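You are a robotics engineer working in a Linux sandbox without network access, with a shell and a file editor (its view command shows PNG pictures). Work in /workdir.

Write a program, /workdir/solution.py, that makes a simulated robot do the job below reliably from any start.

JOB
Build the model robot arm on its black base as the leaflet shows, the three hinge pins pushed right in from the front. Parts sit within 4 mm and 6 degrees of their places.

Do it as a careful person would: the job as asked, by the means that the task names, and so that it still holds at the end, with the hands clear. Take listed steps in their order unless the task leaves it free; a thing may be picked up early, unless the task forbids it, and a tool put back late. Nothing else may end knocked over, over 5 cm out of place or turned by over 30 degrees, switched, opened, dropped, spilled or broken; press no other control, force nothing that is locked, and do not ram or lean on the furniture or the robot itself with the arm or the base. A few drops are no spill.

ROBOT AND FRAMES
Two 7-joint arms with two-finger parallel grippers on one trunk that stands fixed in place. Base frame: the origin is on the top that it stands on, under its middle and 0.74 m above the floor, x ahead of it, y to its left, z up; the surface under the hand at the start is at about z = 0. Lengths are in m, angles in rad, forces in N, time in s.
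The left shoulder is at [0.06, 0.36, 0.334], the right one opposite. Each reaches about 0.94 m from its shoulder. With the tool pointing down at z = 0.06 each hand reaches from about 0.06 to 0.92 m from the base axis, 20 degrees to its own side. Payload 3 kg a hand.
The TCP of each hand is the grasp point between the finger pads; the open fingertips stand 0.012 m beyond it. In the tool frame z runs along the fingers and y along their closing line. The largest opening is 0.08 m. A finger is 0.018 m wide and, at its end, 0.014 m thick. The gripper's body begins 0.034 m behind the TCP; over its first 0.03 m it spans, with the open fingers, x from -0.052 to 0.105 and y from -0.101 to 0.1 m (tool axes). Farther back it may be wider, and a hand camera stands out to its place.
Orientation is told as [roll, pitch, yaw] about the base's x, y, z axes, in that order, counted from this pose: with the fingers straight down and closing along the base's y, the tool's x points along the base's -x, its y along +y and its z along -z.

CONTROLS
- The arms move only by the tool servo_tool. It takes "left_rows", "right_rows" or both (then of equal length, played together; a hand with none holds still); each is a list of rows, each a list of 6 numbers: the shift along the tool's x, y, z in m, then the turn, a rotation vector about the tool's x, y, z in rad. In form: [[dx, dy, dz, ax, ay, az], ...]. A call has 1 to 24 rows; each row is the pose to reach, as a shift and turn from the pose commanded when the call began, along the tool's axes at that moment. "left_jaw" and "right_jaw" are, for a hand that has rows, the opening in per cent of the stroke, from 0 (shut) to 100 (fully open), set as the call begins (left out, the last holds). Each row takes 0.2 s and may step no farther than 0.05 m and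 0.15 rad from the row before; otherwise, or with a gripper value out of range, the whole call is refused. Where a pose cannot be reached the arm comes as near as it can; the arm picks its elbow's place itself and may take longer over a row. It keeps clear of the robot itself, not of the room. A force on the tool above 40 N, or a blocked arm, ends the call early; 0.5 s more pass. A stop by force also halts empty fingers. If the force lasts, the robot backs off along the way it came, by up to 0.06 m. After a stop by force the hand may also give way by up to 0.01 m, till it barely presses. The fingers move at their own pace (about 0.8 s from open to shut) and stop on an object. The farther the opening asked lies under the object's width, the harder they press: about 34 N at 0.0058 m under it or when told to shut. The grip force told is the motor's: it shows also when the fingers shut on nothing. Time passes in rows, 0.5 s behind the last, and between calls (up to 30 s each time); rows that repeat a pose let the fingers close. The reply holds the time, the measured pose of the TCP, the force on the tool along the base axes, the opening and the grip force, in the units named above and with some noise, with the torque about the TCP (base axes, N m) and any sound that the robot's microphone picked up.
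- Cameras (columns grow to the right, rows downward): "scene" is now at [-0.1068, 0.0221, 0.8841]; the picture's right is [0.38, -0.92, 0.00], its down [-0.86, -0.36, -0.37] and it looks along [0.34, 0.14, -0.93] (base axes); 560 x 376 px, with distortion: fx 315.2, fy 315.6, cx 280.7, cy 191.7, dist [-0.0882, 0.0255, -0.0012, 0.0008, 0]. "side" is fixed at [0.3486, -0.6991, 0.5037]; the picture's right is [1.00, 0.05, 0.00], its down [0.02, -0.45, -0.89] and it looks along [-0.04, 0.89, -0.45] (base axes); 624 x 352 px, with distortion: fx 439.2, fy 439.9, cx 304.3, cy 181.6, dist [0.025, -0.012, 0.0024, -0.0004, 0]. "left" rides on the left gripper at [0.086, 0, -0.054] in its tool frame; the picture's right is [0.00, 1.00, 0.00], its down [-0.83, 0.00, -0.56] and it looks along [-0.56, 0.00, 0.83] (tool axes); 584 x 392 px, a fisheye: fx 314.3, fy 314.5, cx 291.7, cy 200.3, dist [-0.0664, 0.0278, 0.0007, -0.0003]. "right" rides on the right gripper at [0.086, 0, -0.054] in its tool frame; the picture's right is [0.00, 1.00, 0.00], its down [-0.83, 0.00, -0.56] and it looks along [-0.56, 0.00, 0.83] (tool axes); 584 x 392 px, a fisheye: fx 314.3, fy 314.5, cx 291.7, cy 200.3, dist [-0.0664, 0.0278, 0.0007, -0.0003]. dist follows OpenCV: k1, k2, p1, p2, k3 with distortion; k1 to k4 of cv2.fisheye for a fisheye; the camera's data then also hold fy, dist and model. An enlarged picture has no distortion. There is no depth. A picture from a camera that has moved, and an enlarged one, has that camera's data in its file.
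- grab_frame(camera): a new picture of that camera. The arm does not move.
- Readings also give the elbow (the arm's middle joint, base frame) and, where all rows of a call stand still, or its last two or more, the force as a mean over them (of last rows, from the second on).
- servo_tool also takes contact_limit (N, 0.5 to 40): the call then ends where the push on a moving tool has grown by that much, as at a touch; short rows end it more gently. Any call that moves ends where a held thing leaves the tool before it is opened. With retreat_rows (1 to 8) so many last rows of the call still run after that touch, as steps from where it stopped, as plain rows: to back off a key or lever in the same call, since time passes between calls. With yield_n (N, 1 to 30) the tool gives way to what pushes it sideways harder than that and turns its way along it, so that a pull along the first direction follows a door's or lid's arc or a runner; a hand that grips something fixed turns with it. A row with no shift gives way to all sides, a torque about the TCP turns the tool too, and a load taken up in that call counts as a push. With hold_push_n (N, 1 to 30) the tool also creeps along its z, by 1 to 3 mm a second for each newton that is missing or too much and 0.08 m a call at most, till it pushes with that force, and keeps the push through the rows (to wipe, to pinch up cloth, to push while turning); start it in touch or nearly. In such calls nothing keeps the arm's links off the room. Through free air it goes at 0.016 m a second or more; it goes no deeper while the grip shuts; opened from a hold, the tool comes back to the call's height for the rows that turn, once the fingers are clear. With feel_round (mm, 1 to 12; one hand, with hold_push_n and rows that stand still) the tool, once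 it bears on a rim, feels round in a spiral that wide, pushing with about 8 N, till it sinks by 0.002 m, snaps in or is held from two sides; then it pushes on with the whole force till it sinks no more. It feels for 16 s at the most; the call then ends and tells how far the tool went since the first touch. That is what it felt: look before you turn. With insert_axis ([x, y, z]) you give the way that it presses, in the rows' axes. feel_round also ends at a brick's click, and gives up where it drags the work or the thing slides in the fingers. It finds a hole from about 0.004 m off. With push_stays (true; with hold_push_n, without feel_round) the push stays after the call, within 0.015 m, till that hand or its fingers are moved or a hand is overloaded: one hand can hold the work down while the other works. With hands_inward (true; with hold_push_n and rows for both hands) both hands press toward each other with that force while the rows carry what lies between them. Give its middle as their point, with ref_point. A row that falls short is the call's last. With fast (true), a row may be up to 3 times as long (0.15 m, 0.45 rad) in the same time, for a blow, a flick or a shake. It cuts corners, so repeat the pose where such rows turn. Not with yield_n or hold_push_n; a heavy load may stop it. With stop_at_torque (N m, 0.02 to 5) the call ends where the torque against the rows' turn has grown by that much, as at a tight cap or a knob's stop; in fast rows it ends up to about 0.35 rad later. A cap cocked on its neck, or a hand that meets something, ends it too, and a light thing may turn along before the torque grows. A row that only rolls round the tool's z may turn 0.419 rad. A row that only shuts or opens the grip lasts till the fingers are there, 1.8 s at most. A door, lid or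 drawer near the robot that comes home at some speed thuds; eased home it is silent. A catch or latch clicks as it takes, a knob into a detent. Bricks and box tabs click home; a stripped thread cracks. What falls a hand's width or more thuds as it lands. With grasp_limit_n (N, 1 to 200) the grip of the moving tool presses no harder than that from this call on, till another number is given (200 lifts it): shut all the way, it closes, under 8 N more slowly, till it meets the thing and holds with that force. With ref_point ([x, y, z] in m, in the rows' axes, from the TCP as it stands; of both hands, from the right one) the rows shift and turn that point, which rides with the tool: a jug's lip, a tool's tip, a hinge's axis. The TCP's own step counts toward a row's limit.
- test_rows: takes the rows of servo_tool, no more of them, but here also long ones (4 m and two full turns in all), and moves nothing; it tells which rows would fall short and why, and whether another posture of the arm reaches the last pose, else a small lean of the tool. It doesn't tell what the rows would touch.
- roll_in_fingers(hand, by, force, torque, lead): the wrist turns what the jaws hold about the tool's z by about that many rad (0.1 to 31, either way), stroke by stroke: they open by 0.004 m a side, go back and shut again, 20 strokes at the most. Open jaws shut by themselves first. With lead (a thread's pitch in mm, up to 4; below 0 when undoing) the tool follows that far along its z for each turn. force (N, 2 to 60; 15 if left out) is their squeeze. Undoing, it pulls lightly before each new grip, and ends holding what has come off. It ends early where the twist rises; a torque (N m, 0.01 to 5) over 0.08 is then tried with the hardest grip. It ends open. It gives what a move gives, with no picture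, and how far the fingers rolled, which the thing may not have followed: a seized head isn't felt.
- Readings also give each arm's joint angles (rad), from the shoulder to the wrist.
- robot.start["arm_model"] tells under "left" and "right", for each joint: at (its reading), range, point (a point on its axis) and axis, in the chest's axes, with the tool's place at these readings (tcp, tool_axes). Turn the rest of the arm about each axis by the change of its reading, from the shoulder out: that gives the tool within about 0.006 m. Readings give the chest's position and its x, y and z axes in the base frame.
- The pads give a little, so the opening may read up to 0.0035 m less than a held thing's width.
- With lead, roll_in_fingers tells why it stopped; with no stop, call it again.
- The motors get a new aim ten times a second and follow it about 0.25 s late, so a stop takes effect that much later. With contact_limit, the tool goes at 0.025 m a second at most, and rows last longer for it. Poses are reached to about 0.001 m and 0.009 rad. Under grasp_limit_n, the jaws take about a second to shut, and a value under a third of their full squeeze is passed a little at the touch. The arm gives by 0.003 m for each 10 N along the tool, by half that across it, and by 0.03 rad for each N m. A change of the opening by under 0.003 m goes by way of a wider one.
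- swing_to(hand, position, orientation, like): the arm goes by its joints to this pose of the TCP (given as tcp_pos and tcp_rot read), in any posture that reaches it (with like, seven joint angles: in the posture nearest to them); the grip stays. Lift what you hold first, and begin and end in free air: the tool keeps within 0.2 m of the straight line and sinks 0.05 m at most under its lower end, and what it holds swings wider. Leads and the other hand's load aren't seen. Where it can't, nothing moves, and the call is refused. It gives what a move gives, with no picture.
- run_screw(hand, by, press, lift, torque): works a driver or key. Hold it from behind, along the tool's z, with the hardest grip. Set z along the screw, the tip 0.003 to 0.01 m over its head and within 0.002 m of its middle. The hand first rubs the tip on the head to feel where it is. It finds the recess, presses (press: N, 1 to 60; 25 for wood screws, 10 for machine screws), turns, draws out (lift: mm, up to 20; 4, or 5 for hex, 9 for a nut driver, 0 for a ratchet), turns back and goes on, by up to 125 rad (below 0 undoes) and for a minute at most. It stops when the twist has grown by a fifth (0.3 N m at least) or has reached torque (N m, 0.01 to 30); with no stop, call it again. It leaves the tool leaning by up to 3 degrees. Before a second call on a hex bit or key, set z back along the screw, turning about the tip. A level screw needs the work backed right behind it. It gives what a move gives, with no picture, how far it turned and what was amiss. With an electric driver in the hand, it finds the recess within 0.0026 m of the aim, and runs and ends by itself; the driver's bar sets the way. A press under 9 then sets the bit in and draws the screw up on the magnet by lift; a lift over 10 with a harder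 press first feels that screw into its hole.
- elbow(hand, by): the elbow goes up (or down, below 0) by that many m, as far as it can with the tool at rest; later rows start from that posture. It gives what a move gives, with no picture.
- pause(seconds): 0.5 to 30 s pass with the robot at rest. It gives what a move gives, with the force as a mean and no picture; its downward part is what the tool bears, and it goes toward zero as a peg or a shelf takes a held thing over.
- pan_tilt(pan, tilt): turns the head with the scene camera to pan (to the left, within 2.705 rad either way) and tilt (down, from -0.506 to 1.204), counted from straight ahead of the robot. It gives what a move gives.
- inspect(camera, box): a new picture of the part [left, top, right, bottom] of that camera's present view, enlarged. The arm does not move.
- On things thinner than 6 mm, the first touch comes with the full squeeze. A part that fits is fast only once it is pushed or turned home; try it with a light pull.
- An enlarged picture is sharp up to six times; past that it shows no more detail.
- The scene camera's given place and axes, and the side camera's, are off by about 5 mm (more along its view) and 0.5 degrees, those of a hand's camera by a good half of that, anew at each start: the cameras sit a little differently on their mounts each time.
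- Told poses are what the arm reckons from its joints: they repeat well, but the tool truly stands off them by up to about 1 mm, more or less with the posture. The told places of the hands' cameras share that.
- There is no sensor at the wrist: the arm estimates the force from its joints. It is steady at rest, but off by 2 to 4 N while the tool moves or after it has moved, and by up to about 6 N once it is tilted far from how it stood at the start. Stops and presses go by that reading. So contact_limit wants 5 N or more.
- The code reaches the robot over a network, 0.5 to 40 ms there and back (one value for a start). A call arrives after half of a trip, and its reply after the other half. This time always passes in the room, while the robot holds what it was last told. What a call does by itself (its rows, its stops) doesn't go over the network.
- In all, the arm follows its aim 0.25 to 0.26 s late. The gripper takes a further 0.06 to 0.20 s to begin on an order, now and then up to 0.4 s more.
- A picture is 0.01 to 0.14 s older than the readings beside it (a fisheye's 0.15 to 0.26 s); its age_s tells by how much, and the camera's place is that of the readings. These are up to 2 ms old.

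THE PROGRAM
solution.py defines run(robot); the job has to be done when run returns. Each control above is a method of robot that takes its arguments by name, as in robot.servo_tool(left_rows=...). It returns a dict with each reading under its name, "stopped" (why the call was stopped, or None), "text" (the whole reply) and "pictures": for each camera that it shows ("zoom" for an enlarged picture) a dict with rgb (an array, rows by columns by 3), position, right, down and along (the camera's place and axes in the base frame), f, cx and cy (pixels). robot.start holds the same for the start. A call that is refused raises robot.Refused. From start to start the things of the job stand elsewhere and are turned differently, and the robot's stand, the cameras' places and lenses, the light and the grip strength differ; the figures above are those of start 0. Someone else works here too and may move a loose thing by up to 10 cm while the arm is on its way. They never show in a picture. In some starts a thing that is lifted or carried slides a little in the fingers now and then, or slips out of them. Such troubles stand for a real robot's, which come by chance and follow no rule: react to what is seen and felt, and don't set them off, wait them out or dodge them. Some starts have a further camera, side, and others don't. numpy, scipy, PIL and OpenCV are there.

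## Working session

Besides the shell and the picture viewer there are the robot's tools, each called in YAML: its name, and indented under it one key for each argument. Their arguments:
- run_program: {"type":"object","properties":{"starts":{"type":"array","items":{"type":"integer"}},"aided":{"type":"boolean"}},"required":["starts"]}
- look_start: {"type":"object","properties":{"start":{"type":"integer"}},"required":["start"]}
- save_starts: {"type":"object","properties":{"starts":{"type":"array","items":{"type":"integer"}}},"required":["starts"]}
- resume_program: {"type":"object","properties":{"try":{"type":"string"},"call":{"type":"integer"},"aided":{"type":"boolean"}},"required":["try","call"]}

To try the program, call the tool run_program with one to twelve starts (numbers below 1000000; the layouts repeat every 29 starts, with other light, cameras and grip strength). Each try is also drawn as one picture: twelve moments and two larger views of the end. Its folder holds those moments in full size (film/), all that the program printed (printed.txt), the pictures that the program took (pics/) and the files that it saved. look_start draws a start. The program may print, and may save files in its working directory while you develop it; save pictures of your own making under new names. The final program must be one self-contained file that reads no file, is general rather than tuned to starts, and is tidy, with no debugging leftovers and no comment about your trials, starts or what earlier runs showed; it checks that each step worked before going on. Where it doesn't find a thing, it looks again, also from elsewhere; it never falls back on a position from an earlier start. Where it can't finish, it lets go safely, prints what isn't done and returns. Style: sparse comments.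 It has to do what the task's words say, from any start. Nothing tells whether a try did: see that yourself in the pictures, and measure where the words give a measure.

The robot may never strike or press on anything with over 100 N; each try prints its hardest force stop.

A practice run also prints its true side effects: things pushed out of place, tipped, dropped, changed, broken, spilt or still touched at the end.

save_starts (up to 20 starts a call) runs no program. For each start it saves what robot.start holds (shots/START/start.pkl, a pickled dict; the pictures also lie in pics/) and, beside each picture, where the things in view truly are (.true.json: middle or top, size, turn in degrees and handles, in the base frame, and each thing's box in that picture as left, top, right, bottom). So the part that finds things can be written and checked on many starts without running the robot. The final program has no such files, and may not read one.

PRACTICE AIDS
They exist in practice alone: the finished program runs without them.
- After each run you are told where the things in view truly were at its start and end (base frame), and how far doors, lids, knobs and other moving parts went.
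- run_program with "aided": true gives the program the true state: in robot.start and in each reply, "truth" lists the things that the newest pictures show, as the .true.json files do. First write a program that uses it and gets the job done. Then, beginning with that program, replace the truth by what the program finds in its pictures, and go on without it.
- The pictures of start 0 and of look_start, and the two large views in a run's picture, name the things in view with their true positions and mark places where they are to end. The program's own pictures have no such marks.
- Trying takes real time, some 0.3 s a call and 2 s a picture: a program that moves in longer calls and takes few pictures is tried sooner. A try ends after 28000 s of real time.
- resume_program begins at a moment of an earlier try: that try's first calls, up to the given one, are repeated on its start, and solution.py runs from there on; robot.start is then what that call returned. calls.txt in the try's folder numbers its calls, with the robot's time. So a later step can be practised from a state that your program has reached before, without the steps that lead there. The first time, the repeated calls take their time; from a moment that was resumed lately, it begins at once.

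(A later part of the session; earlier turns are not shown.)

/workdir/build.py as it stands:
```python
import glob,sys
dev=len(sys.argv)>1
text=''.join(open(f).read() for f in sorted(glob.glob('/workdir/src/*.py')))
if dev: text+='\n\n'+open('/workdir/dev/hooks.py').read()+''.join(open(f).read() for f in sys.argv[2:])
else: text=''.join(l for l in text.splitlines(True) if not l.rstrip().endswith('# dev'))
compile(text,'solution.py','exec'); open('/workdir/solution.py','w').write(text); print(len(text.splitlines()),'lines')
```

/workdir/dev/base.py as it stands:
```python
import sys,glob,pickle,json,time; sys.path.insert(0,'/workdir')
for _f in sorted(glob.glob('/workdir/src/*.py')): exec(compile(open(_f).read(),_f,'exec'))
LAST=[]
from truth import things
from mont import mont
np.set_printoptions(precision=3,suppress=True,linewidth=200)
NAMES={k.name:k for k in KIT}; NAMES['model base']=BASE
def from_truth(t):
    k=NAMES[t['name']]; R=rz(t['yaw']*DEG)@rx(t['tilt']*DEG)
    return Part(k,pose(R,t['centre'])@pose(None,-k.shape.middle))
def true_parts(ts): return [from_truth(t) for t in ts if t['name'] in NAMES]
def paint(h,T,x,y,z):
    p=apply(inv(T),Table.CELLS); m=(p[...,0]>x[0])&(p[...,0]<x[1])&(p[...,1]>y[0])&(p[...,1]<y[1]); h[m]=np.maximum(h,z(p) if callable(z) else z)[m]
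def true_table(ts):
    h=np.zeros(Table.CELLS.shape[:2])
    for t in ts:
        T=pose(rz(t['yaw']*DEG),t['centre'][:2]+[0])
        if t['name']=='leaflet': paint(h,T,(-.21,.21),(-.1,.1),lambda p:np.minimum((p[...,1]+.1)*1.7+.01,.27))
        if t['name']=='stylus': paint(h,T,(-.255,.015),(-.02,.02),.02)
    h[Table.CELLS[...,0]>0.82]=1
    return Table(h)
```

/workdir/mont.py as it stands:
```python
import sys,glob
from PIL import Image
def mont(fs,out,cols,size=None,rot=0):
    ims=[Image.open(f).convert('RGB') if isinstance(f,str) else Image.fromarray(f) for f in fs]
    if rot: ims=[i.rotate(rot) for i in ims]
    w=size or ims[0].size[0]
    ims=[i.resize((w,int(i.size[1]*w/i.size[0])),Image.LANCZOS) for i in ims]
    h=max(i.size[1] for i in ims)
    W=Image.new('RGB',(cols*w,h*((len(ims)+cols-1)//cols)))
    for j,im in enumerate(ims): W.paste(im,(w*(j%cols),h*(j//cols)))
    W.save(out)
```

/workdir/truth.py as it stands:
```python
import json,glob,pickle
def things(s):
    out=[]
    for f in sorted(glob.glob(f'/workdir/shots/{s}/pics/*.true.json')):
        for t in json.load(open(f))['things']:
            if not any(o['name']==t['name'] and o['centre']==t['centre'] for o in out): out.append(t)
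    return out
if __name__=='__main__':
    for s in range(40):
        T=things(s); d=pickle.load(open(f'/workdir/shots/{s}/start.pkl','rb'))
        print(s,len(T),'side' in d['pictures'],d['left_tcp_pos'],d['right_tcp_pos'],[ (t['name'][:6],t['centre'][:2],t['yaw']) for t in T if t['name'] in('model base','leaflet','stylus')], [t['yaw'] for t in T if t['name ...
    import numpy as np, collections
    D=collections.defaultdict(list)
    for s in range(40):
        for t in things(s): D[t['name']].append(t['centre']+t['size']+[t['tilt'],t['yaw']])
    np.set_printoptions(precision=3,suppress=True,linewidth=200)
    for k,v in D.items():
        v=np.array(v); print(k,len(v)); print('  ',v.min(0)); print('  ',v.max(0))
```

```bash
cd /workdir; export OMP_NUM_THREADS=1 OPENBLAS_NUM_THREADS=1; python build.py dev; python dev/lint.py; cat dev/sim.py; cat dev/sv.py; cat dev/mock.py | head -150
```

```text
2763 lines
unused globals ['dev_resume', 'run']
foreign attrs {'cache': 1062, 'process_time': 2713, 'time': 2713, 'as_matrix': 1301, 'as_rotvec': 59, 'vertices': 125, 'equations': 126, 'simplices': 159, 'pan_tilt': 1318, 'inspect': 1338, 'as_euler': 1458, 'ru_maxrss': 2762, 'strftime': 2762, 'neighbors': 133, 'default_rng': 1010, 'from_matrix': 1301, 'servo_tool': 1410, 'pause': 1428, 'swing_to': 1460, 'gmtime': 2762, 'test_rows': 1403, 'getrusage': 2762, 'RUSAGE_SELF': 2762, 'at': 1176, 'grab_frame': 1351, 'from_euler': 1384, 'uniform': 1012}
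unused attrs ['mouths']
long lines 42
"""offline rehearsal of the planner on true layouts"""
exec(open('/workdir/dev/sv.py').read())
import os
def setup(s):
    d=pickle.load(open(f'/workdir/shots/{s}/start.pkl','rb')); ts=things(s)
    class R: start=d
    j=Planner(R)
    for h in j.hands: h.q=PARKED.copy()
    if os.path.exists(f'/workdir/dev/map{s}.pkl'):
        h,ps=pickle.load(open(f'/workdir/dev/map{s}.pkl','rb')); j.parts=[Part(NAMES[n],T) for n,T in ps]
    else:
        j.parts=true_parts(ts); h=np.zeros(Table.CELLS.shape[:2]); x,y=Table.CELLS[...,0],Table.CELLS[...,1]
        pins=[p for p in j.parts if p.kind is PIN]; mid=sorted(pins,key=lambda p:p.middle[1])[1]
        j.parts.append(Part(PIN_REST,mid.T@inv(at(0,25.6,14,LEVEL))))
        for t in ts:
            T=pose(rz(t['yaw']*DEG),t['centre'][:2]+[0])
            if t['name']=='leaflet': paint(h,T,(-.21,.21),(-.1,.1),lambda p:np.clip((p[...,1]+.105)*1.9,.06,.27)); paint(h,T,(-.22,.22),(.1,.4),.27)
            if t['name']=='stylus': j.parts.append(Part(RACK,T@at(-122))); paint(h,T,(.2,.7),(.05,.3),.27); paint(h,T,(.13,.7),(-.13,.05),.04)
        edge=max(p.middle[1] for p in j.parts)+.15; h[y>edge]=.14; h[(y>edge+.06)&(x>.34)]=.48
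        h[x>.785]=1.5; h[(x<-.08)&(h==0)]=.016
        for c,r in (((0,.36),.1),((0,-.36),.1),((-.03,0),.07)): h[(np.hypot(x-c[0],y-c[1])<r)&(h==0)]=.016
    j.table=Table(h); return j
ln=lambda T:np.arccos(np.clip(-T[2,2],-1,1))/DEG
SH=[]
def note(*a):
    if a[0]=='  plan': SH.append(a[2])
def run(s):
    j=setup(s); B=j.base; t0=time.time()
    line=f'{s:2d} {B.T[0,3]:.2f},{B.T[1,3]:.2f},{heading(B.T)/DEG:4.0f} '
    for n in range(40):
        if not j.undone(): break
        tr=j.plan(); st=j.undone()[0]
        if not tr:
            line+=f' !!{st.title}'; part=j.loose(st.kind)[0]; part.T=j.goal(st); part.step=st; continue
        line+=''.join(f' <shy{x:.0f}>' for x in SH[-1:] if x<12); SH.clear()
        t=tr[0]; c=t.grip.cost+t.take.cost+t.put.cost-.8
        if t.goal.step: line+=f' {c:.1f}'; t.part.step=st
        else:
            line+=f' [{t.part.kind.name[:5]} {c:.1f}'+(f' {twist_to(t.part.T,j.siting[1],t.part.T[:3,3])[[0,1,5]]*[1e3,1e3,1/DEG]}'.replace('  ',' ') if t.part.kind is BASE else '')+']'; t.part.moves+=1
        t.part.T=j.siting[1] if t.part.kind is BASE else t.goal.T
    print(line,f'{time.time()-t0:.0f}s',flush=True)
if __name__=='__main__' and 'sim.py' in sys.argv[0]:
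    for s in map(int,sys.argv[1:]): run(s)
exec(open('/workdir/dev/base.py').read())
def survey(s):
    d=pickle.load(open(sorted(glob.glob(f'/workdir/runs/02[23]_start{s}/survey.pkl'))[-1],'rb')); out=[]
    for p in d['pics']:
        rgb=cv2.imdecode(p['rgb'],1); P=Picture(rgb,p['T'],p['f'],p['centre']); P.blind=np.unpackbits(p['blind'])[:rgb.shape[0]*rgb.shape[1]].reshape(rgb.shape[:2])>0
        P.name,P.q=p['name'],p['q']; out.append(P)
    return d['start'],out
def note(*a):
    if VERB: print(*[f"{x:.2f}" if isinstance(x,(float,np.floating)) else x for x in a])
VERB=0
class FakeCam:
    def __init__(s,name,T): s.name,s.told,s.fix=name,T,np.eye(4)
def overview(st,P):
    arms=[Arm(st,n) for n in('left','right')]; balls=[np.array(MAST)[:-7]*MM]; solids=[]
    for a,q in zip(arms,P.q):
        own=a.name==P.name
        balls.append(a.filled(q,hand_balls(.08,a.side)[:0 if own else None],0))
        if own: solids=[apply(a.tool(q),s.corners) for s in hand_shape(.08).solids]
    return Overview(FakeCam(P.name,P.T),P,np.vstack(balls),solids)
def err(part,truth):
    c=[t for t in truth if t.kind is part.kind]
    if not c: return 0,0
    t=min(c,key=lambda t:np.linalg.norm(t.middle-part.middle))
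    return np.linalg.norm(t.middle-part.middle)*1e3,gap(part.kind.nearest(part.T,t.T),t.T)[1]/DEG
def map_image(h,parts):
    im=cv2.applyColorMap((np.sqrt(np.minimum(h,.5)/.5)*255).astype(np.uint8),cv2.COLORMAP_TURBO)
    for so,T in placed(parts): fill(im,np.c_[Table.index(*apply(T,so.corners).T[:2])][:,::-1].astype(float),(255,255,255))
    return im[::-1,::-1]
def sights_of(run,n):
    d=pickle.load(open(f'/workdir/runs/{run}/survey{n}.pkl','rb')); out=[]
    for p in d['pics']:
        rgb=cv2.imdecode(p['rgb'],1); P=Picture(rgb.astype(np.float32),p['T'],p['f'],p['centre']); P.blind=np.unpackbits(p['blind'])[:rgb.shape[0]*rgb.shape[1]].reshape(rgb.shape[:2])>0
        out.append(Overview(FakeCam(p['name'],P.T),P,[],[]))
    return out,[Part(NAMES[k],T) for k,T in d['parts']]
"""a kinematic stand-in for the robot, with drawn pictures and troubles: mock.py START SEED TROUBLE"""
import sys,os
exec(open('/workdir/dev/sim.py').read().replace("'sim.py' in","'nosim' in").replace('def run(s)','def rehearse(s)'))
exec(open('/workdir/dev/hooks.py').read())
COL=dict(black=(35,34,33),grey=(130,125,122),teal=(70,112,110),blue=(65,90,132),yellow=(200,167,66),red=(170,72,59),white=(215,207,203),metal=(175,170,165))
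SUN=unit(np.array([.35,.55,.8]))
@functools.cache
def soft(so):
    if so.bevel<.002: return so
    dirs=unit(np.array([d for d in itertools.product((-1,-.4,0,.4,1),repeat=3) if max(map(abs,d))==1]))
    core=so.corners-np.sign(so.corners-so.middle)*so.bevel
    return Solid((core[:,None]+dirs*so.bevel).reshape(-1,3)/MM,so.colour)
class Mock:
    class Refused(Exception): pass
    def __init__(s,start,seed,trouble):
        j=setup(start); s.parts=j.parts; s.start=j.robot.start; s.rng=np.random.default_rng(seed); s.tr=trouble; s.j=j; s.t=0
        s.arm={n:Arm(s.start,n) for n in('left','right')}; s.q={n:np.array(s.start[n+'_joint angles']) for n in s.arm}
        s.aim={n:s.arm[n].tool(s.q[n]) for n in s.arm}; s.w={n:.08 for n in s.arm}; s.held={n:None for n in s.arm}; s.off={n:np.eye(4) for n in s.arm}
        s.scene=pose(np.array([[.2002,-.9798,0],[-.9021,-.1843,-.3901],[.3822,.0781,-.9208]]).T,(-.1017,.0119,.8856)); s.scene=camera_pose(dict(right=s.scene[:3,0],down=s.scene[:3,1],along=s.scene[:3,2],position=s.scene[:3,3]))
        s.fix={n:pose(turn(s.rng.normal(0,.003,3)),s.rng.normal(0,.002,3)) for n in('left','right','scene')}; s.stuck={}
    def luck(s,p): return s.rng.random()<p*s.tr
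    def T(s,n): return s.arm[n].tool(s.q[n])
    def reply(s,stopped=None,text=''):
        s.t+=1; r=dict(stopped=stopped,text=text,time=s.t,pictures={})
        for n in s.arm:
            T=s.T(n); r.update({n+'_tcp_pos':T[:3,3],n+'_tcp_rot':Rotation.from_matrix(T[:3,:3]@FINGERS_DOWN).as_euler('xyz'),n+'_joint angles':s.q[n],n+'_grip_width':s.w[n],n+'_contact_force':[0,0,0]})
        r['truth']=[dict(name=p.kind.name,centre=p.middle) for p in s.parts if p.kind in (BASE,*PARTS)]
        return r
    def carry(s,n):
        if s.held[n]: s.j.shift(s.held[n],s.T(n)@s.off[n])
    def free_spot(s,p,near,stance=0):
        obs=Obstacles(s.j.table,placed([o for o in s.parts if o is not p]))
        for k in range(300):
            T=shifted(pose(rz(s.rng.uniform(0,7)))@p.kind.stances[stance],np.r_[near[:2]+s.rng.normal(0,.05,2),0])
            c=apply(T,p.kind.shape.corners); T[2,3]-=c[:,2].min(); c[:,2]=.016
            if obs.room(c).min()>.012 and c[:,0].min()>.1: return T
        return p.T
    def seat_of(s,p):
        for st in s.j.undone():
            if st.kind is p.kind and any(o.kind is st.host and(o.step or o.kind is BASE) for o in s.parts):
                G=s.j.goal(st); d=p.kind.nearest(p.T,G)[:3,3]-G[:3,3]; w=s.j.way(st); side=np.linalg.norm(d-w*(d@w))
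                if side<.012 and -.006<-d@w<st.depth+.003: return st,-d@w,side
        return None,None,None
    def jaw(s,n,v):
        T=s.T(n); p=s.held[n]
        if p and v>s.w[n]:
            s.held[n]=None; st,short,side=s.seat_of(p)
            if st and short<st.depth-.003:
                left=short if st.level else 0
                if st.level and s.luck(.3): left=s.rng.uniform(.002,.012)
                p.T=shifted(s.j.goal(st),-s.j.way(st)*max(left,0)); p.step=st; note('MOCK fitted',st.title,left,side)
                for o in s.parts:
                    if o.step and o.kind is PIN and s.luck(.03): o.T=shifted(o.T,-s.j.way(o.step)*.007); note('MOCK pin slid')
            else:
                low=p.corners[:,2].min(); note('MOCK let go',p.kind.name,low)
                if low>.012: p.T=s.free_spot(p,p.middle)
                else: p.T=shifted(p.T,-min(low,.003)*EZ)
        if s.held[n]: return
        if v<s.w[n]:
            line=np.array([(x,y,z) for x in(-.006,0,.006) for z in(-.002,.004,.01) for y in np.arange(-.04,.04,.0005) if abs(y)<s.w[n]/2])
            for p in s.parts:
                inside=p.kind.shape.distance(apply(inv(p.T)@T,line))<0
                if inside.any() and np.ptp(line[inside,1])>v and p.kind in(BASE,*PARTS):
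                    y=line[inside,1]; s.w[n]=np.ptp(y); s.held[n]=p; p.step=None; s.off[n]=shifted(inv(T)@p.T,-(y.min()+y.max())/2*EY); s.carry(n); return
        s.w[n]=v
    def servo_tool(s,contact_limit=None,**a):
        n='left' if 'left_rows' in a else 'right'; rows=np.array(a[n+'_rows']); assert 1<=len(rows)<=24
        poses=[s.aim[n]@pose(turn(r[3:]),r[:3]) for r in rows]
        if any(np.greater(gap(A,B),(.05,.15)).any() for A,B in zip([s.aim[n]]+poses,poses)): raise s.Refused('step')
        if n+'_jaw' in a: s.jaw(n,a[n+'_jaw']*.0008)
        for P in poses:
            for Q in straight(s.T(n),P,.001):
                q=s.arm[n].follow(s.q[n],[Q,Q])[0][0,-1]; old=s.q[n]; p=s.held[n]; was=p and s.seat_of(p)[1]; z=p and p.corners[:,2].min(); s.q[n]=q; s.carry(n); hit=False
                if p:
                    st,short,side=s.seat_of(p)
                    if st and was is not None and short<was:
                        if was>st.depth and s.luck(.04): s.stuck[st]=s.rng.uniform(0,st.depth)
                        hit=short<-.0005 or(side>.0015 and short<st.depth) or short<s.stuck.get(st,-1)
                        if hit: s.stuck.pop(st,0); note('MOCK hit',short,side)
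                    hit=hit or p.corners[:,2].min()<min(-.001,z-1e-4) and p.kind is not STYLUS
                elif s.w[n]<.002:
                    tips=apply(s.T(n),FINGER_SKIN)
                    for o in s.parts:
                        if o.step and o.step.level and o.kind.shape.distance(apply(inv(o.T),tips)).min()<0 and (Q[:3,3]-s.arm[n].tool(old)[:3,3])@s.j.way(o.step)>0:
                            w=s.j.way(o.step)
                            while (s.j.goal(o.step)[:3,3]-o.T[:3,3])@w<.0003 and s.j.host(o.step).step and s.j.host(o.step).step.level and s.j.way(s.j.host(o.step).step)@w>.9: o=s.j.host(o.step)
                            left=(s.j.goal(o.step)[:3,3]-o.T[:3,3])@w; hit=left<.0003; s.j.shift(o,shifted(o.T,w*min(left,.001)))
                if hit: s.q[n]=old; s.carry(n); s.aim[n]=s.T(n); return s.reply('touch')
        s.aim[n]=poses[-1]; return s.reply()
    def test_rows(s,**a): return dict(text='fall short' if s.luck(.02) else 'fine',stopped=None)
    def pause(s,seconds): return s.reply()
    def pan_tilt(s,pan,tilt): return s.reply()
    def swing_to(s,hand,position,orientation,like):
        n=hand
        if s.luck(.02): raise s.Refused('no')
        s.q[n]=np.array(like); s.aim[n]=s.T(n); p=s.held[n]
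        if p and p.kind is not BASE:
            if s.luck(.08): s.off[n]=twisted(s.off[n],np.r_[s.rng.normal(0,.002),0,s.rng.normal(0,.002),0,s.rng.normal(0,.12),0],np.zeros(3)); note('MOCK slid')
            if s.luck(.03):
                s.held[n]=None; s.w[n]=0; p.T=s.free_spot(p,p.middle,s.rng.integers(len(p.kind.stances))); note('MOCK dropped',p.kind.name,p.middle)
        elif not p:
            for o in s.parts:
                if o.kind in PARTS and not o.step and o not in s.held.values() and np.linalg.norm(o.middle-position)<.1 and s.luck(.06):
                    o.T=s.free_spot(o,o.middle,int(o.kind in(PIN,STYLUS))); note('MOCK moved',o.kind.name)
        s.carry(n); return s.reply()
    def data(s,c):
        T=s.scene if c=='scene' else s.T(c)@MOUNT
        return T,dict(position=T[:3,3],right=T[:3,0],down=T[:3,1],along=T[:3,2])
    def grab_frame(s,camera): return dict(pictures={camera:s.data(camera)[1]})
    def inspect(s,camera,box):
        L=s.start['pictures'][camera]; T,d=s.data(camera); l,t,r,b=box; assert r>l and b>t and l>=0 and t>=0 and r<=L['rgb'].shape[1] and b<=L['rgb'].shape[0]
        K=np.array([[L['f'],0,L['cx']],[0,L['f'],L['cy']],[0,0,1]]); uv=np.array([[(l,t),(r,t),(l,b),(r,b)]],float)
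        v=(cv2.fisheye.undistortPoints if L.get('model')=='fisheye' else cv2.undistortPoints)(uv,K,np.array(L['dist'])).reshape(-1,2)
        f=500/np.ptp(v,axis=0).max(); W,H=(np.ptp(v,axis=0)*f).astype(int); c=-v.min(0)*f
        P=Picture(np.zeros((H,W,3)),T@s.fix[camera],f,c); rays=P.rays(np.mgrid[:H,:W][::-1].transpose(1,2,0)).astype(np.float32)
        g=P.eye+rays*(-P.eye[2]/np.minimum(rays[...,2:],-1e-3)); top=(g[...,0]<.785)&(g[...,0]>-.15)&(abs(g[...,1]-.1)<.95)
        rgb=np.where(top[...,None],np.float32((170,135,100)),np.float32((150,150,150))); depth=np.full((H,W),9,np.float32)
        for p in s.parts:
            for k,so in enumerate(p.kind.shape.solids):
                so=soft(so); cs=apply(p.T,so.corners)
                if ((cs-P.eye)@P.T[:3,2]).min()<.01: continue
                uv=P.project(cs)
                if (uv.max(0)<0).any() or (uv.min(0)>(W,H)).any(): continue
                m=np.zeros((H,W),np.uint8); cv2.fillConvexPoly(m,cv2.convexHull(np.round(uv.clip(-2e4,2e4)*16).astype(np.int32)),1,shift=4); i=np.nonzero(m)
                if not len(i[0]): continue
                N=so.planes[:,:3]@p.T[:3,:3].T; D=so.planes[:,3]+N@(P.eye-p.T[:3,3]); N,D=N[D>0].astype(np.float32),D[D>0].astype(np.float32)
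                if not len(D): continue
                tt=D/np.maximum(-rays[i]@N.T,1e-3); face=tt.argmax(1); tt=tt.max(1); col=np.outer(.72+.3*N[face]@SUN,COL[so.colour])
                for out,nrm,hosts,_ in p.kind.shape.mouths:
                    if k in hosts and np.ndim(nrm)==1:
                        m[:]=0; cv2.fillConvexPoly(m,cv2.convexHull(np.round(P.project(apply(p.T,out)).clip(-2e4,2e4)*16).astype(np.int32)),1,shift=4)
                        col[(m[i]>0)&(N[face]@(p.T[:3,:3]@nrm)>.99)]*=.55
                near=tt<depth[i]; i=(i[0][near],i[1][near]); depth[i]=tt[near]; rgb[i]=col[near]
        rgb=cv2.GaussianBlur(rgb,(0,0),.8)+s.rng.normal(0,1,(H,W,1))
        return dict(pictures=dict(zoom=dict(d,rgb=rgb.clip(0,255).astype(np.uint8),f=f,cx=c[0],cy=c[1])))
if __name__=='__main__' and 'mock.py' in sys.argv[0]:
    a,b,c=int(sys.argv[1]),int(sys.argv[2]),float(sys.argv[3]); d=f'/workdir/runs/m{a}_{b}'; os.system(f'rm -rf {d}; mkdir {d}'); os.chdir(d)
    m=Mock(a,b,c); run(m)
    print(a,b,'truth:',[st.title for st in LEAFLET if not m.j.fitted(st) or gap(st.kind.nearest(m.j.fitted(st).T,m.j.goal(st)),m.j.goal(st))[0]>.004],f'{time.process_time():.0f}s')
```

```bash
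cd /workdir; cat src/c_vision.py src/b_parts.py
```

```text
# ---------------------------------------------------------------- pictures and edge fitting

class Picture:
    """An undistorted picture with its camera's pose; one that is only planned has no colours."""

    def __init__(self, rgb, T, f, centre):
        self.rgb, self.T, self.f, self.centre = rgb, T, f, np.asarray(centre, float)
        self.size = np.array(rgb.shape[1::-1])
        self.levels, self.blind = {}, None

    @property
    def eye(self):
        return self.T[:3, 3]

    @property
    def matrix(self):
        return np.array([[self.f, 0, self.centre[0]], [0, self.f, self.centre[1]], [0, 0, 1]]) @ self.T[:3, :3].T

    def project(self, points):
        v = (points - self.eye) @ self.T[:3, :3]
        return self.f * v[..., :2] / np.maximum(v[..., 2:], 1e-3) + self.centre

    def rays(self, pixels):
        v = (np.asarray(pixels, float) - self.centre) / self.f
        return np.concatenate([v, np.ones_like(v[..., :1])], -1) @ self.T[:3, :3].T

    def ground(self, pixels, height=0.0):
        ray = self.rays(pixels)
        return self.eye + ray * (height - self.eye[2]) / np.minimum(ray[..., 2:], -1e-3)

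    def shows(self, points, border=3):
        uv = self.project(points)
        inside = ((uv > border) & (uv < self.size - 1 - border)).all(-1)
        if self.blind is not None:
            inside[inside] = ~self.blind[tuple(uv[inside].astype(int).T[::-1])]
        return inside

    def cut(self, points, border):
        """The piece of the picture round the points."""
        uv, border = self.project(points), border / self.pixel(points.mean(0))
        (left, top), (right, bottom) = low, _ = np.clip([uv.min(0) - border, uv.max(0) + border], [(0, 0), (8, 8)],
                                                        [self.size - 8, self.size]).astype(int)
        piece = Picture(self.rgb[top:bottom, left:right], self.T, self.f, self.centre - low)
        piece.blind = self.blind[top:bottom, left:right]
        return piece

    def pixel(self, point):
        return (point - self.eye) @ self.T[:3, 2] / self.f

    def gradients(self, blur):
        if blur not in self.levels:
            smooth = cv2.GaussianBlur(self.rgb.astype(np.float32), (0, 0), blur)
            gx, gy = (cv2.Sobel(smooth, cv2.CV_32F, a, 1 - a, scale=blur / 3.2) for a in (1, 0))
            floor = np.percentile(norm(gx[::5, ::5], axis=2), 40)
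            self.levels[blur] = gx, gy, 1.0 + 1.5 * floor
        return self.levels[blur]


def sample(image, uv):
    uv = np.asarray(uv, np.float32)
    return cv2.remap(image, uv[..., 0], uv[..., 1], cv2.INTER_LINEAR, borderMode=cv2.BORDER_REPLICATE)


class Edges:
    """A shape's visible edge points in one picture, each with the picture's edges found across it."""

    def __init__(self, picture, shape, T, reach, hiders=(), count=500):
        self.picture = picture
        self.pixel = picture.pixel(apply(T, shape.middle))
        spacing = max(3 * self.pixel, shape.radius * 16 / count)
        local, tangent, outward, rim = shape.outline(apply(inv(T), picture.eye), spacing)
        points = apply(T, local)
        seen = picture.shows(points)
        for other, place in hiders:
            seen[seen] = ~other.hides(apply(inv(place), points[seen]), apply(inv(place), picture.eye))
        along = picture.project(points + MM * tangent @ T[:3, :3].T) - picture.project(points)
        seen &= norm(along, axis=1) > 0.25 * MM / self.pixel
        self.local, self.rim, points, along = local[seen], rim[seen], points[seen], unit(along[seen])
        self.uv, self.normal = picture.project(points), along[:, ::-1] * [1, -1]
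        self.side = np.sign(dot(picture.project(points + MM * outward[seen] @ T[:3, :3].T) - self.uv, self.normal))
        self.found, self.weight = np.zeros((len(points), 1)), np.ones((len(points), 1))
        if len(points) and picture.rgb.size:
            self.search(along, max(reach / self.pixel, 4.0))

    def search(self, along, reach):
        blur = 1.0 if reach < 12 else 1.6 if reach < 30 else 2.6
        gx, gy, floor = self.picture.gradients(blur)
        step = 0.8 * blur
        offsets = np.arange(-int(reach / step) - 1, int(reach / step) + 2) * step
        line = self.uv[:, None] + offsets[:, None] * self.normal[:, None]
        gx, gy = (sum(sample(g, line + k * blur * along[:, None]) for k in (-1.5, 0, 1.5)) / 3 for g in (gx, gy))
        nx, ny = self.normal.T[:, :, None, None].astype(np.float32)
        across = norm(gx * nx + gy * ny, axis=2)
        clean = np.maximum(across - 1.5 * norm(gx * ny - gy * nx, axis=2) - 0.5 * floor, 0)
        a, b, c = across[:, :-2], across[:, 1:-1], across[:, 2:]
        strength = np.where((b > a) & (b >= c), clean[:, 1:-1], 0)
        place = offsets[1:-1] + step * 0.5 * (c - a) / np.maximum(2 * b - a - c, 1e-6)
        best = np.argsort(-strength, axis=1)[:, :5]
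        strength, self.found = np.take_along_axis(strength, best, 1), np.take_along_axis(place, best, 1)
        self.weight = strength / (strength + 2 * floor) * (0.4 + 0.6 * strength / (strength.max(1, keepdims=True) + 1e-6))

    def match(self, T, sigma):
        """Offset in m from each point to its likely edge, and how sure that is."""
        now = dot(self.picture.project(apply(T, self.local)) - self.uv, self.normal)
        miss = (self.found - now[:, None]) * self.pixel
        weight = self.weight * np.exp(-0.5 * (miss / max(sigma, 1.1 * self.pixel)) ** 2)
        total = weight.sum(1)
        return (weight * miss).sum(1) / (total + 1e-9), total / (total + 0.15)

    def slopes(self, T, about):
        points = apply(T, self.local)
        R = self.picture.T[:3, :3]
        v = (points - self.picture.eye) @ R
        g = np.c_[self.normal, -dot(self.normal, v[:, :2]) / v[:, 2]] @ R.T * (self.picture.f * self.pixel / v[:, 2:])
        return np.c_[g, np.cross(points - about, g)]


def spread(shift, angle, axes=None):
    """Information matrix of a pose known to within shift (mm) and angle (degrees) along the given axes."""
    A = np.kron(np.eye(2), np.eye(3) if axes is None else axes)
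    return A @ np.diag(np.r_[np.ones(3) * shift * MM, np.ones(3) * angle * DEG] ** -2) @ A.T


FIXED = spread(0.001, 0.0001)


def lever(offset):
    """Turns a twist about one point into the same twist about a point that far away."""
    A = np.eye(6)
    A[:3, 3:] = np.cross(offset, np.eye(3))
    return A


class Guess:
    """A shape, where it is thought to be and how firmly; a fit moves T and fills in the rest."""

    def __init__(self, shape, T, prior, about=None):
        self.shape, self.T, self.start, self.prior = shape, T, T, prior
        self.about = apply(T, shape.middle) if about is None else about
        self.edges, self.info, self.tolerance = [], np.zeros((6, 6)), MM

    @property
    def seen(self):
        return sum(len(e.local) for e in self.edges)

    def score(self, choose=lambda e: e.rim > -2):
        """The share of the chosen edge points that lie on an edge of a picture."""
        sure = np.concatenate([e.match(self.T, self.tolerance)[1][choose(e)] for e in self.edges])
        return float(np.minimum(sure / 0.6, 1).mean()) if len(sure) > 5 else 0.0

    def support(self):
        return (self.score() - 0.6) * self.seen

    def refuted(self, least=0.6):
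        return self.seen > 30 and self.score() < least


class View:
    """A picture, what may hide things in it, and how firmly its camera's pose is known."""

    def __init__(self, picture, hiders=(), prior=FIXED):
        self.picture, self.hiders, self.prior = copy.copy(picture), list(hiders), prior
        self.start, self.about = picture.T, picture.eye


def trace(guesses, views, reach, count):
    for guess in guesses:
        others = [(g.shape, g.T) for g in guesses if g is not guess]
        guess.edges = [Edges(v.picture, guess.shape, guess.T, reach, v.hiders + others, count) for v in views]


def fit(guesses, views, reach=4 * MM, count=500, finest=0.0):
    """Moves shapes and cameras together till the shapes' edges lie on the pictures' edges."""
    while True:
        trace(guesses, views, reach, count)
        pixel = min(e.pixel for guess in guesses for e in guess.edges)
        for sigma in np.geomspace(reach / 2, reach / 5, 5):
            moves = np.linalg.solve(*equations(guesses, views, sigma)).reshape(-1, 6)
            for guess, move in zip(guesses, moves):
                guess.T = twisted(guess.T, move, guess.about)
            for view, move in zip(views, moves[len(guesses):]):
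                view.picture.T = twisted(view.picture.T, move, view.about)
        if reach <= max(4.5 * pixel, finest):
            break
        reach /= 2.2
    for guess in guesses:
        guess.tolerance = max(0.3 * MM, 1.1 * pixel, finest / 3)
    return guesses[0]


def refit(guesses, views, alternatives, least):
    """Fits shapes and cameras together; a shape that scores under its least is tried from its alternative starts."""

    def jointly(starts):
        fresh = [Guess(g.shape, T, g.prior, g.about) for g, T in zip(guesses, starts)]
        cameras = [View(v.picture, v.hiders, v.prior) for v in views]
        fit(fresh, cameras, 5 * MM)
        LAST[:] = fresh, cameras  # dev
        return fresh

    def alone(guess, starts):
        fixed = [View(v.picture, v.hiders + [(g.shape, g.T) for g in found if g is not guess]) for v in views]
        tries = [fit([Guess(guess.shape, T, guess.prior, guess.about)], fixed, 5 * MM, 300) for T in [guess.start, *starts]]
        best = max(tries, key=Guess.support)
        note("    starts", [(round(g.score(), 2), g.seen) for g in tries[:1] + [best]], tries.index(best))  # dev
        return best.T if best.support() > tries[0].support() + 0.03 * tries[0].seen + 3 else guess.start

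    found = jointly([guess.T for guess in guesses])
    starts = [alone(g, others) if g.refuted(bar) else g.start for g, others, bar in zip(found, alternatives, least)]
    return found if all(T is g.start for T, g in zip(starts, found)) else jointly(starts)


def equations(guesses, views, sigma):
    """The normal equations for small moves of all shapes and cameras."""
    n = len(guesses)
    info = block_diag(*[x.prior for x in guesses + views])
    pull = -info @ np.concatenate([twist_to(g.start, g.T, g.about) for g in guesses]
                                  + [twist_to(v.start, v.picture.T, v.about) for v in views])
    for i, guess in enumerate(guesses):
        guess.info = np.zeros((6, 6))
        for k, (view, e) in enumerate(zip(views, guess.edges)):
            miss, sure = e.match(guess.T, sigma)
            J = e.slopes(guess.T, guess.about)
            # neighbouring points err alike, so many of them count for little more than a few
            weight = sure * 25 / max(len(miss), 100) / max(0.15 * MM, 0.6 * e.pixel, 0.3 * sigma) ** 2
            # one picture tells little of how far away a shape is, as its size and its edges are not known exactly
            sight = guess.about - view.about
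            slack = np.c_[J[:, :3] @ sight * 0.004, e.side * max(0.15 * MM, 0.3 * e.pixel)]
            J = np.c_[J, -J @ lever(sight), miss, slack]
            H = (J * weight[:, None]).T @ J
            H = H[:13, :13] - H[:13, 13:] @ np.linalg.solve(H[13:, 13:] + np.eye(2), H[13:, :13])
            both = np.r_[6 * i:6 * i + 6, 6 * (n + k):6 * (n + k) + 6]
            guess.info += H[:6, :6]
            info[np.ix_(both, both)] += H[:12, :12]
            pull[both] += H[:12, 12]
    return info, pull


# ---------------------------------------------------------------- the kit and the leaflet

def at(x=0.0, y=0.0, z=0.0, R=None):
    return pose(R, np.array([x, y, z]) * MM)


def spins(n):
    return [pose(rz(2 * np.pi * k / n)) for k in range(n)]


class Pinch:
    """A place on a part for the pads: middle, closing axis, width, how unwelcome it is, how near the fingertips."""

    def __init__(self, middle, axis, width, cost=0.0, shallow=0.0):
        self.middle, self.axis, self.width, self.cost = np.array(middle) * MM, axis, width * MM, cost
        self.shallow = shallow * MM


class Kind:
    """A sort of part: the turns that leave it the same, how it may lie, and the slots it has for other parts."""

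    def __init__(self, name, shape, turns=None, pinches=(), count=1, stance=None, sides=(), slots=(), twins=()):
        self.name, self.shape, self.pinches, self.count, self.slots = name, shape, pinches, count, slots
        self.stances = [pose(swing_between(down, -EZ), (shape.corners @ down).max() * EZ)
                        for down in unit(np.array([-EZ, *sides]))]
        if stance is not None:
            self.stances[0] = stance
        self.round = turns is None
        self.turns = np.array(spins(24) if self.round else turns)
        self.twins = [np.eye(4), *twins]

    def nearest(self, T, wanted):
        """The pose that is the same as T for this part and nearest to the wanted one."""
        if self.round:
            return pose(swing_between(wanted[:3, 2], T[:3, 2]) @ wanted[:3, :3], T[:3, 3])
        return max(T @ self.turns, key=lambda S: np.trace(S[:3, :3].T @ wanted[:3, :3]))


def cross_hole(x, z, half, hosts=(0,)):
    return [mouth(circle(4.6) + (x, z), 1, side * half, side, hosts) for side in (-1, 1)]


HALF_TURN_X, HALF_TURN_Y, HALF_TURN_Z = (pose(R(np.pi)) for R in (rx, ry, rz))
LEVEL = rx(np.pi / 2)

BASE = Kind("base", Shape(
    [box((-72.2, 60), 50, (0, 17.9), "black", 0.6), lathe([(32.9, 17), (32.9, 35.6)], "black", 0.6),
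     box(12, 12, (35, 64), "grey", 1.0)],
    [mouth(circle(6.55) + (-52.4, 0), 2, 17.9, 1)]), spins(1), [Pinch((0, 0, 52), EY, 24), Pinch((0, 0, 52), EX, 24)])

RING = Kind("dial ring", Shape(
    [lathe([(29.5, 0), (29.5, 10)], "yellow", 0.6)],
    [mouth(rectangle(12.5, 12.5), 2, 10, 1), mouth(rectangle(12.5, 12.5), 2, 0, -1)]), spins(4),
    [Pinch(rz(a * DEG) @ (x, 0, z), rz(a * DEG) @ EY, 59, cost + 0.1 * (a > 0))
     for x, z, cost in ((0, 11, 0.0), (0, 13.5, 0.5), (7, 13.5, 1.0), (13, 13.5, 2.2)) for a in range(0, 90, 15)])

TURRET = Kind("turret", Shape(
    [lathe([(31, 0), (31, 25.5)], "grey", 0.8), box(23, 20, (25, 64), "grey", 0.6)]
    + [prism([(-23, 25), (23, 25), (23, 64), (17, 70), (-17, 70), (-23, 64)], 1, (s * 10.4, s * 20), "grey", 0.6)
       for s in (-1, 1)],
    cross_hole(0, 50.3, 20, (1, 2, 3))
    + [mouth(rectangle(18.6, 10.6), 2, 64, 1, (1,)), mouth(rectangle(12.5, 12.5), 2, 0, -1)]), spins(2),
    [Pinch((0, 0, 54), EY, 40), Pinch((0, 0, 42), EY, 40, 0.2), Pinch((0, 0, 52), EX, 46, 0.1),
     Pinch((0, 0, 42), EX, 46, 0.3)], sides=[EZ, (0, 4, 1)])

LOWER_ARM = Kind("lower arm", Shape(
    [prism(rectangle(18, 55.2, 2.1), 1, (-10, 10), "teal", 1.0)], cross_hole(0, 31.1, 10) + cross_hole(0, -31.1, 10)),
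    [np.eye(4), HALF_TURN_X, HALF_TURN_Y, HALF_TURN_Z],
    [Pinch((0, y, z), EX, 36, cost) for z, cost in ((40, 0.0), (28, 0.1), (16, 0.3), (0, 0.5)) for y in (-4, 4)]
    + [Pinch((0, 0, 42), EY, 20, 0.2), Pinch((0, 0, 20), EY, 20, 0.4)], stance=at(z=10, R=LEVEL), sides=[EX, EZ])

ELBOW = Kind("elbow housing", Shape(
    [box(24, 20, (5, 78), "grey", 0.6), lathe([(16, 77), (16, 90)], "grey", 0.8),
     prism([(-23, -16), (-23, 16), (-66, 16), (-70, 12), (-70, -12), (-66, -16)], 2, (42, 56), "grey", 1.0)]
    + [prism([(-24, 5), (-19, 0), (19, 0), (24, 5), (24, 9), (-24, 9)], 1, (s * 10.4, s * 20), "grey", 0.6)
       for s in (-1, 1)],
    cross_hole(0, 18, 20) + [mouth(circle(6.6), 2, 90, 1, (1,)), mouth(circle(6.6) + (-53.1, 0), 2, 56, 1, (2,)),
                             mouth(rectangle(10.5, (49.5, 70.3)), 0, 24, 1), mouth(rectangle(18.6, 10.6), 2, 5, -1)]),
    spins(1),
    [Pinch((0, 0, 65), EY, 40), Pinch((0, 0, 52), EY, 40, 0.2), Pinch((0, 0, 36), EY, 40, 0.4),
     Pinch((0, -6, 27), EX, 48, 0.8), Pinch((0, 6, 27), EX, 48, 0.8)]
    + [Pinch((0, 0, z), rz(a * DEG) @ EY, 32, 1.0) for a in range(0, 180, 15) for z in (87.5, 90.5)], sides=[EY, -EY, EX])

FOREARM = Kind("forearm", Shape(
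    [box((-22.8, 21.2), 16, 16, "teal", 3.8), prism(rectangle((0, 52.8), 12, 1.2), 1, (-10, 10), "teal", 0.8),
     box((-52.7, 0), 10, 10, "teal", 1.0)], cross_hole(37, 0, 10, (1,))),
    spins(1),
    [Pinch((x, 0, 0), EY, 32, cost) for x, cost in ((8, 0.0), (0, 0.1))]
    + [Pinch((x, 0, 7), EY, 32, 0.3) for x in (-10, 0, 8)]
    + [Pinch((42, 0, 2), EY, 20, 0.5), Pinch((-40, 0, 2), EY, 20, 1.0), Pinch((8, 0, 0), EZ, 32, 0.5)], sides=[EY],
    twins=[HALF_TURN_Z, pose(LEVEL), pose(LEVEL) @ HALF_TURN_Y])

WRIST = Kind("wrist housing", Shape(
    [prism(np.r_[circle(20) + (52, 0), [(0.3, 20), (0.3, -20)]], 2, (-17.9, 17.9), "grey", 0.6)],
    cross_hole(16, 0, 20) + [mouth(circle(10.55) + (54, 0), 2, 17.9 * s, s) for s in (-1, 1)]
    + [mouth(rectangle(10.4, 12.6), 0, 0.3, -1)]), spins(1),
    [Pinch((38, 0, 0), EY, 40), Pinch((28, 0, 0), EY, 40, 0.1), Pinch((32, 0, 0), EZ, 36, 0.5),
     Pinch((36.1, 0, 12), EX, 71.7, 1.5)]
    + [Pinch((x, 0, 9), EY, 40, 0.3) for x in (12, 30, 48)], sides=[EY, -EX])

MOTOR = Kind("axis motor", Shape(
    [lathe([(14, 16.5), (14, 38), (12, 40)], "black"), lathe([(14, 10.1), (14, 16.5)], "metal", 0.4),
     lathe([(3.2, 0), (6, 2.4), (6, 11)], "metal")], [band(14, 16.5, (0, 1))]),
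    pinches=[Pinch((0, 0, 27), EY, 28), Pinch((0, 0, 34), EY, 28, 0.2), Pinch((0, 0, 20), EZ, 40, 2.0)],
    count=3, sides=[EX, EZ])

FLANGE = Kind("tool flange", Shape(
    [lathe([(15, 24.5), (15, 35.2), (14.2, 36)], "grey"), lathe([(8.5, 0), (10, 1.5), (10, 25)], "grey")],
    [mouth(circle(7.5), 2, 36, 1)]),
    pinches=[Pinch((0, 0, 35), EY, 30), Pinch((0, 0, 38.5), EY, 30, 0.2), Pinch((0, 0, 30), EY, 30, 0.5),
             Pinch((0, 0, 12), EY, 20, 2.0), Pinch((0, 0, 18), EZ, 36, 2.0)],
    sides=[(23, 0, -5), EZ])

PIN = Kind("hinge pin", Shape(
    [lathe([(8.9, 43.2), (8.9, 54.8), (7.7, 56)], "blue"), lathe([(1.4, 0), (4, 5), (4, 44)], "metal")]),
    pinches=[Pinch((0, 0, 54), EY, 18), Pinch((0, 0, 57), EY, 18, 0.3), Pinch((0, 0, 57), EY, 18, 0.7, 3.5),
             Pinch((0, 0, 30), EY, 8, 2.5, 3.5)],
    count=3, stance=at(z=14, R=LEVEL), sides=[(39, 0, -5), EZ])

STYLUS = Kind("stylus", Shape(
    [lathe([(7, 66), (7, 82), (5, 84)], "red"), lathe([(1.5, 0), (4.9, 7.6), (4.9, 67)], "red")]),
    pinches=[Pinch((0, 0, 77), EY, 14), Pinch((0, 0, 80), EY, 14, 0.1), Pinch((0, 0, 77), EY, 14, 0.8, 4.5),
             Pinch((0, 0, 45), EY, 9.8, 2.5, 4.5)],
    stance=at(z=4), sides=[(28, 0, -1)])

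RACK = Kind("parts rack", Shape(
    [box(135, 20, (0, 14), "white"), lathe([(9.5, 13), (9.5, 36)], "white", at=(122, 0))],
    [mouth(circle(r) + (x, 0), 2, 14, 1) for x, r in ((-103, 6.6), (-45, 6.6), (13, 6.6), (69, 10.5))]), spins(1),
    slots=[(STYLUS, at(122, 0, 4))])

PIN_REST = Kind("pin rest", Shape(
    [box(75, 16, (0, 10), "white")]
    + [box(x, 16, (9, 16), "white") for x in ((-75, -54.5), (-45.5, -4.5), (4.5, 45.5), (54.5, 75))]), spins(2),
    slots=[(PIN, S @ at(x, 25.6, 14, LEVEL)) for x in (-50, 0, 50) for S in spins(2)])

PARTS = (RING, LOWER_ARM, FOREARM, ELBOW, TURRET, WRIST, MOTOR, FLANGE, STYLUS, PIN)
KIT = (BASE, RACK, PIN_REST, *PARTS)


class Step:
    """A part's place on its host, the way it goes in (host's axes) and how deep (mm)."""

    def __init__(self, title, kind, host, place, way, depth):
        self.title, self.kind, self.host, self.place, self.way, self.depth = title, kind, host, place, way, depth * MM
        self.level = not way[2]


LEAFLET = (
    Step("dial ring", RING, BASE, at(z=36), -EZ, 28),
    Step("turret", TURRET, BASE, at(z=46), -EZ, 18),
    Step("lower arm", LOWER_ARM, TURRET, at(z=81.3), -EZ, 44),
    Step("shoulder pin", PIN, TURRET, at(0, 23, 50.3, LEVEL), EY, 43),
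    Step("elbow housing", ELBOW, LOWER_ARM, at(z=13.1), -EZ, 42),
    Step("elbow pin", PIN, ELBOW, at(0, 23, 18, LEVEL), EY, 43),
    Step("base motor", MOTOR, BASE, at(-52.4, 0, 8), -EZ, 10),
    Step("shelf motor", MOTOR, ELBOW, at(-53.1, 0, 46), -EZ, 10),
    Step("top motor", MOTOR, ELBOW, at(0, 0, 80), -EZ, 10),
    Step("forearm", FOREARM, ELBOW, at(47, 0, 60), -EX, 30),
    Step("wrist housing", WRIST, FOREARM, at(21), -EX, 32),
    Step("wrist pin", PIN, WRIST, at(16, 23, 0, LEVEL), EY, 43),
    Step("tool flange", FLANGE, WRIST, at(54, 0, -6.5), -EZ, 24.5),
    Step("stylus", STYLUS, FLANGE, at(z=-30), -EZ, 66),
)
```

```bash
cd /workdir; export OMP_NUM_THREADS=1 OPENBLAS_NUM_THREADS=1; cat dev/base.py dev/crop.py dev/log.sh; python dev/crop.py 034_start1 2 0.396 -0.678 0.29 -0.1 2>&1 | tail -3
```

```text
import sys,glob,pickle,json,time; sys.path.insert(0,'/workdir')
for _f in sorted(glob.glob('/workdir/src/*.py')): exec(compile(open(_f).read(),_f,'exec'))
LAST=[]
from truth import things
from mont import mont
np.set_printoptions(precision=3,suppress=True,linewidth=200)
NAMES={k.name:k for k in KIT}; NAMES['model base']=BASE
def from_truth(t):
    k=NAMES[t['name']]; R=rz(t['yaw']*DEG)@rx(t['tilt']*DEG)
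    return Part(k,pose(R,t['centre'])@pose(None,-k.shape.middle))
def true_parts(ts): return [from_truth(t) for t in ts if t['name'] in NAMES]
def paint(h,T,x,y,z):
    p=apply(inv(T),Table.CELLS); m=(p[...,0]>x[0])&(p[...,0]<x[1])&(p[...,1]>y[0])&(p[...,1]<y[1]); h[m]=np.maximum(h,z(p) if callable(z) else z)[m]
def true_table(ts):
    h=np.zeros(Table.CELLS.shape[:2])
    for t in ts:
        T=pose(rz(t['yaw']*DEG),t['centre'][:2]+[0])
        if t['name']=='leaflet': paint(h,T,(-.21,.21),(-.1,.1),lambda p:np.minimum((p[...,1]+.1)*1.7+.01,.27))
        if t['name']=='stylus': paint(h,T,(-.255,.015),(-.02,.02),.02)
    h[Table.CELLS[...,0]>0.82]=1
    return Table(h)
"""crop.py RUN N x y [half_mm] ... : the sights of a survey round a place"""
import sys,pickle,cv2,numpy as np
def crops(run,n,x,y,half=90,px=300):
    d=pickle.load(open(f'/workdir/runs/{run}/survey{n}.pkl','rb')); out=[]
    for p in d['pics']:
        rgb=cv2.imdecode(p['rgb'],1); T=p['T']; v=(np.array([x,y,0.015])-T[:3,3])@T[:3,:3]; uv=p['f']*v[:2]/v[2]+p['centre']
        bl=np.unpackbits(p['blind'])[:rgb.shape[0]*rgb.shape[1]].reshape(rgb.shape[:2])>0
        if not(0<uv[0]<rgb.shape[1] and 0<uv[1]<rgb.shape[0]) or rgb[int(uv[1]),int(uv[0])].sum()==0: continue
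        rgb=rgb.copy(); rgb[bl]=rgb[bl]//2
        k=px/(2*half/0.8); M=np.float32([[k,0,px/2-k*uv[0]],[0,k,px/2-k*uv[1]]])
        im=cv2.warpAffine(rgb,M,(px,px),flags=cv2.INTER_CUBIC)[...,::-1].copy(); cv2.putText(im,p['name']+' %.2f %.2f'%tuple(T[:2,3]),(3,12),0,.4,(0,0,255)); out.append(im)
    return out
if __name__=='__main__':
    a=sys.argv[1:]; rows=[]
    while a:
        r=crops(a[0],a[1],float(a[2]),float(a[3]))[:5]; a=a[4:]
        rows.append(np.hstack(r+[np.zeros_like(r[0])]*(5-len(r))))
    cv2.imwrite('/tmp/crop.png',np.vstack(rows))
#!/bin/bash
# dev/log.sh RUN_start [width] : short log
sed "s/\[.stops so far[^]]*\]//" /workdir/runs/$1*/log.txt | grep -v "kept\|swing.* $\|calib \|found\|matched\|still\|starts\|play.*{} err.*w [0-9.]*  $\|_jaw.*w [0-9.]*  $\|: 10} err.*w [0-9.]*  $" | sed 's/  */ /g; s/contact_limit/cl/; s/stopped in row \([0-9]*\) (.* hand): the force on the tool changed.*/TOUCH \1/; s/\([0-9]\.[0-9]\)[0-9]\([] ]\)/\1\2/g' | cut -c1-${2:-170}
    r=crops(a[0],a[1],float(a[2]),float(a[3]))[:5]; a=a[4:]
                            ~^^^
IndexError: list index out of range
```

```bash
cd /workdir; export OMP_NUM_THREADS=1 OPENBLAS_NUM_THREADS=1; python dev/crop.py 034_start1 2 0.396 -0.678 034_start1 2 0.29 -0.1 034_start68 2 0.3 -0.28; bash dev/log.sh 034_start68 200 | grep -n "MISHAP\|survey\|STEP" | tail -20 | cut -c1-170
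```

```text
207:311/35.3 survey 5 8 lacking []
214:357/36.1 MISHAP no way to fit the top motor
216:366/38.4 survey 6 8 lacking []
222:415/39.2 MISHAP no way to fit the top motor
225:424/41.5 survey 7 8 lacking []
232:473/42.3 MISHAP no way to fit the top motor
235:482/44.4 survey 8 8 lacking []
242:535/45.3 MISHAP no way to fit the top motor
245:544/47.5 survey 9 8 lacking []
252:593/48.3 MISHAP no way to fit the top motor
254:602/50.5 survey 10 8 lacking []
260:654/51.3 MISHAP no way to fit the top motor
262:663/53.4 survey 11 8 lacking []
268:712/54.2 MISHAP no way to fit the top motor
271:721/56.4 survey 12 8 lacking []
278:773/57.3 MISHAP no way to fit the top motor
281:783/59.5 survey 13 8 lacking []
288:834/60.4 MISHAP no way to fit the top motor
291:843/62.4 survey 14 8 lacking []
298:894/63.2 MISHAP no way to fit the top motor
```

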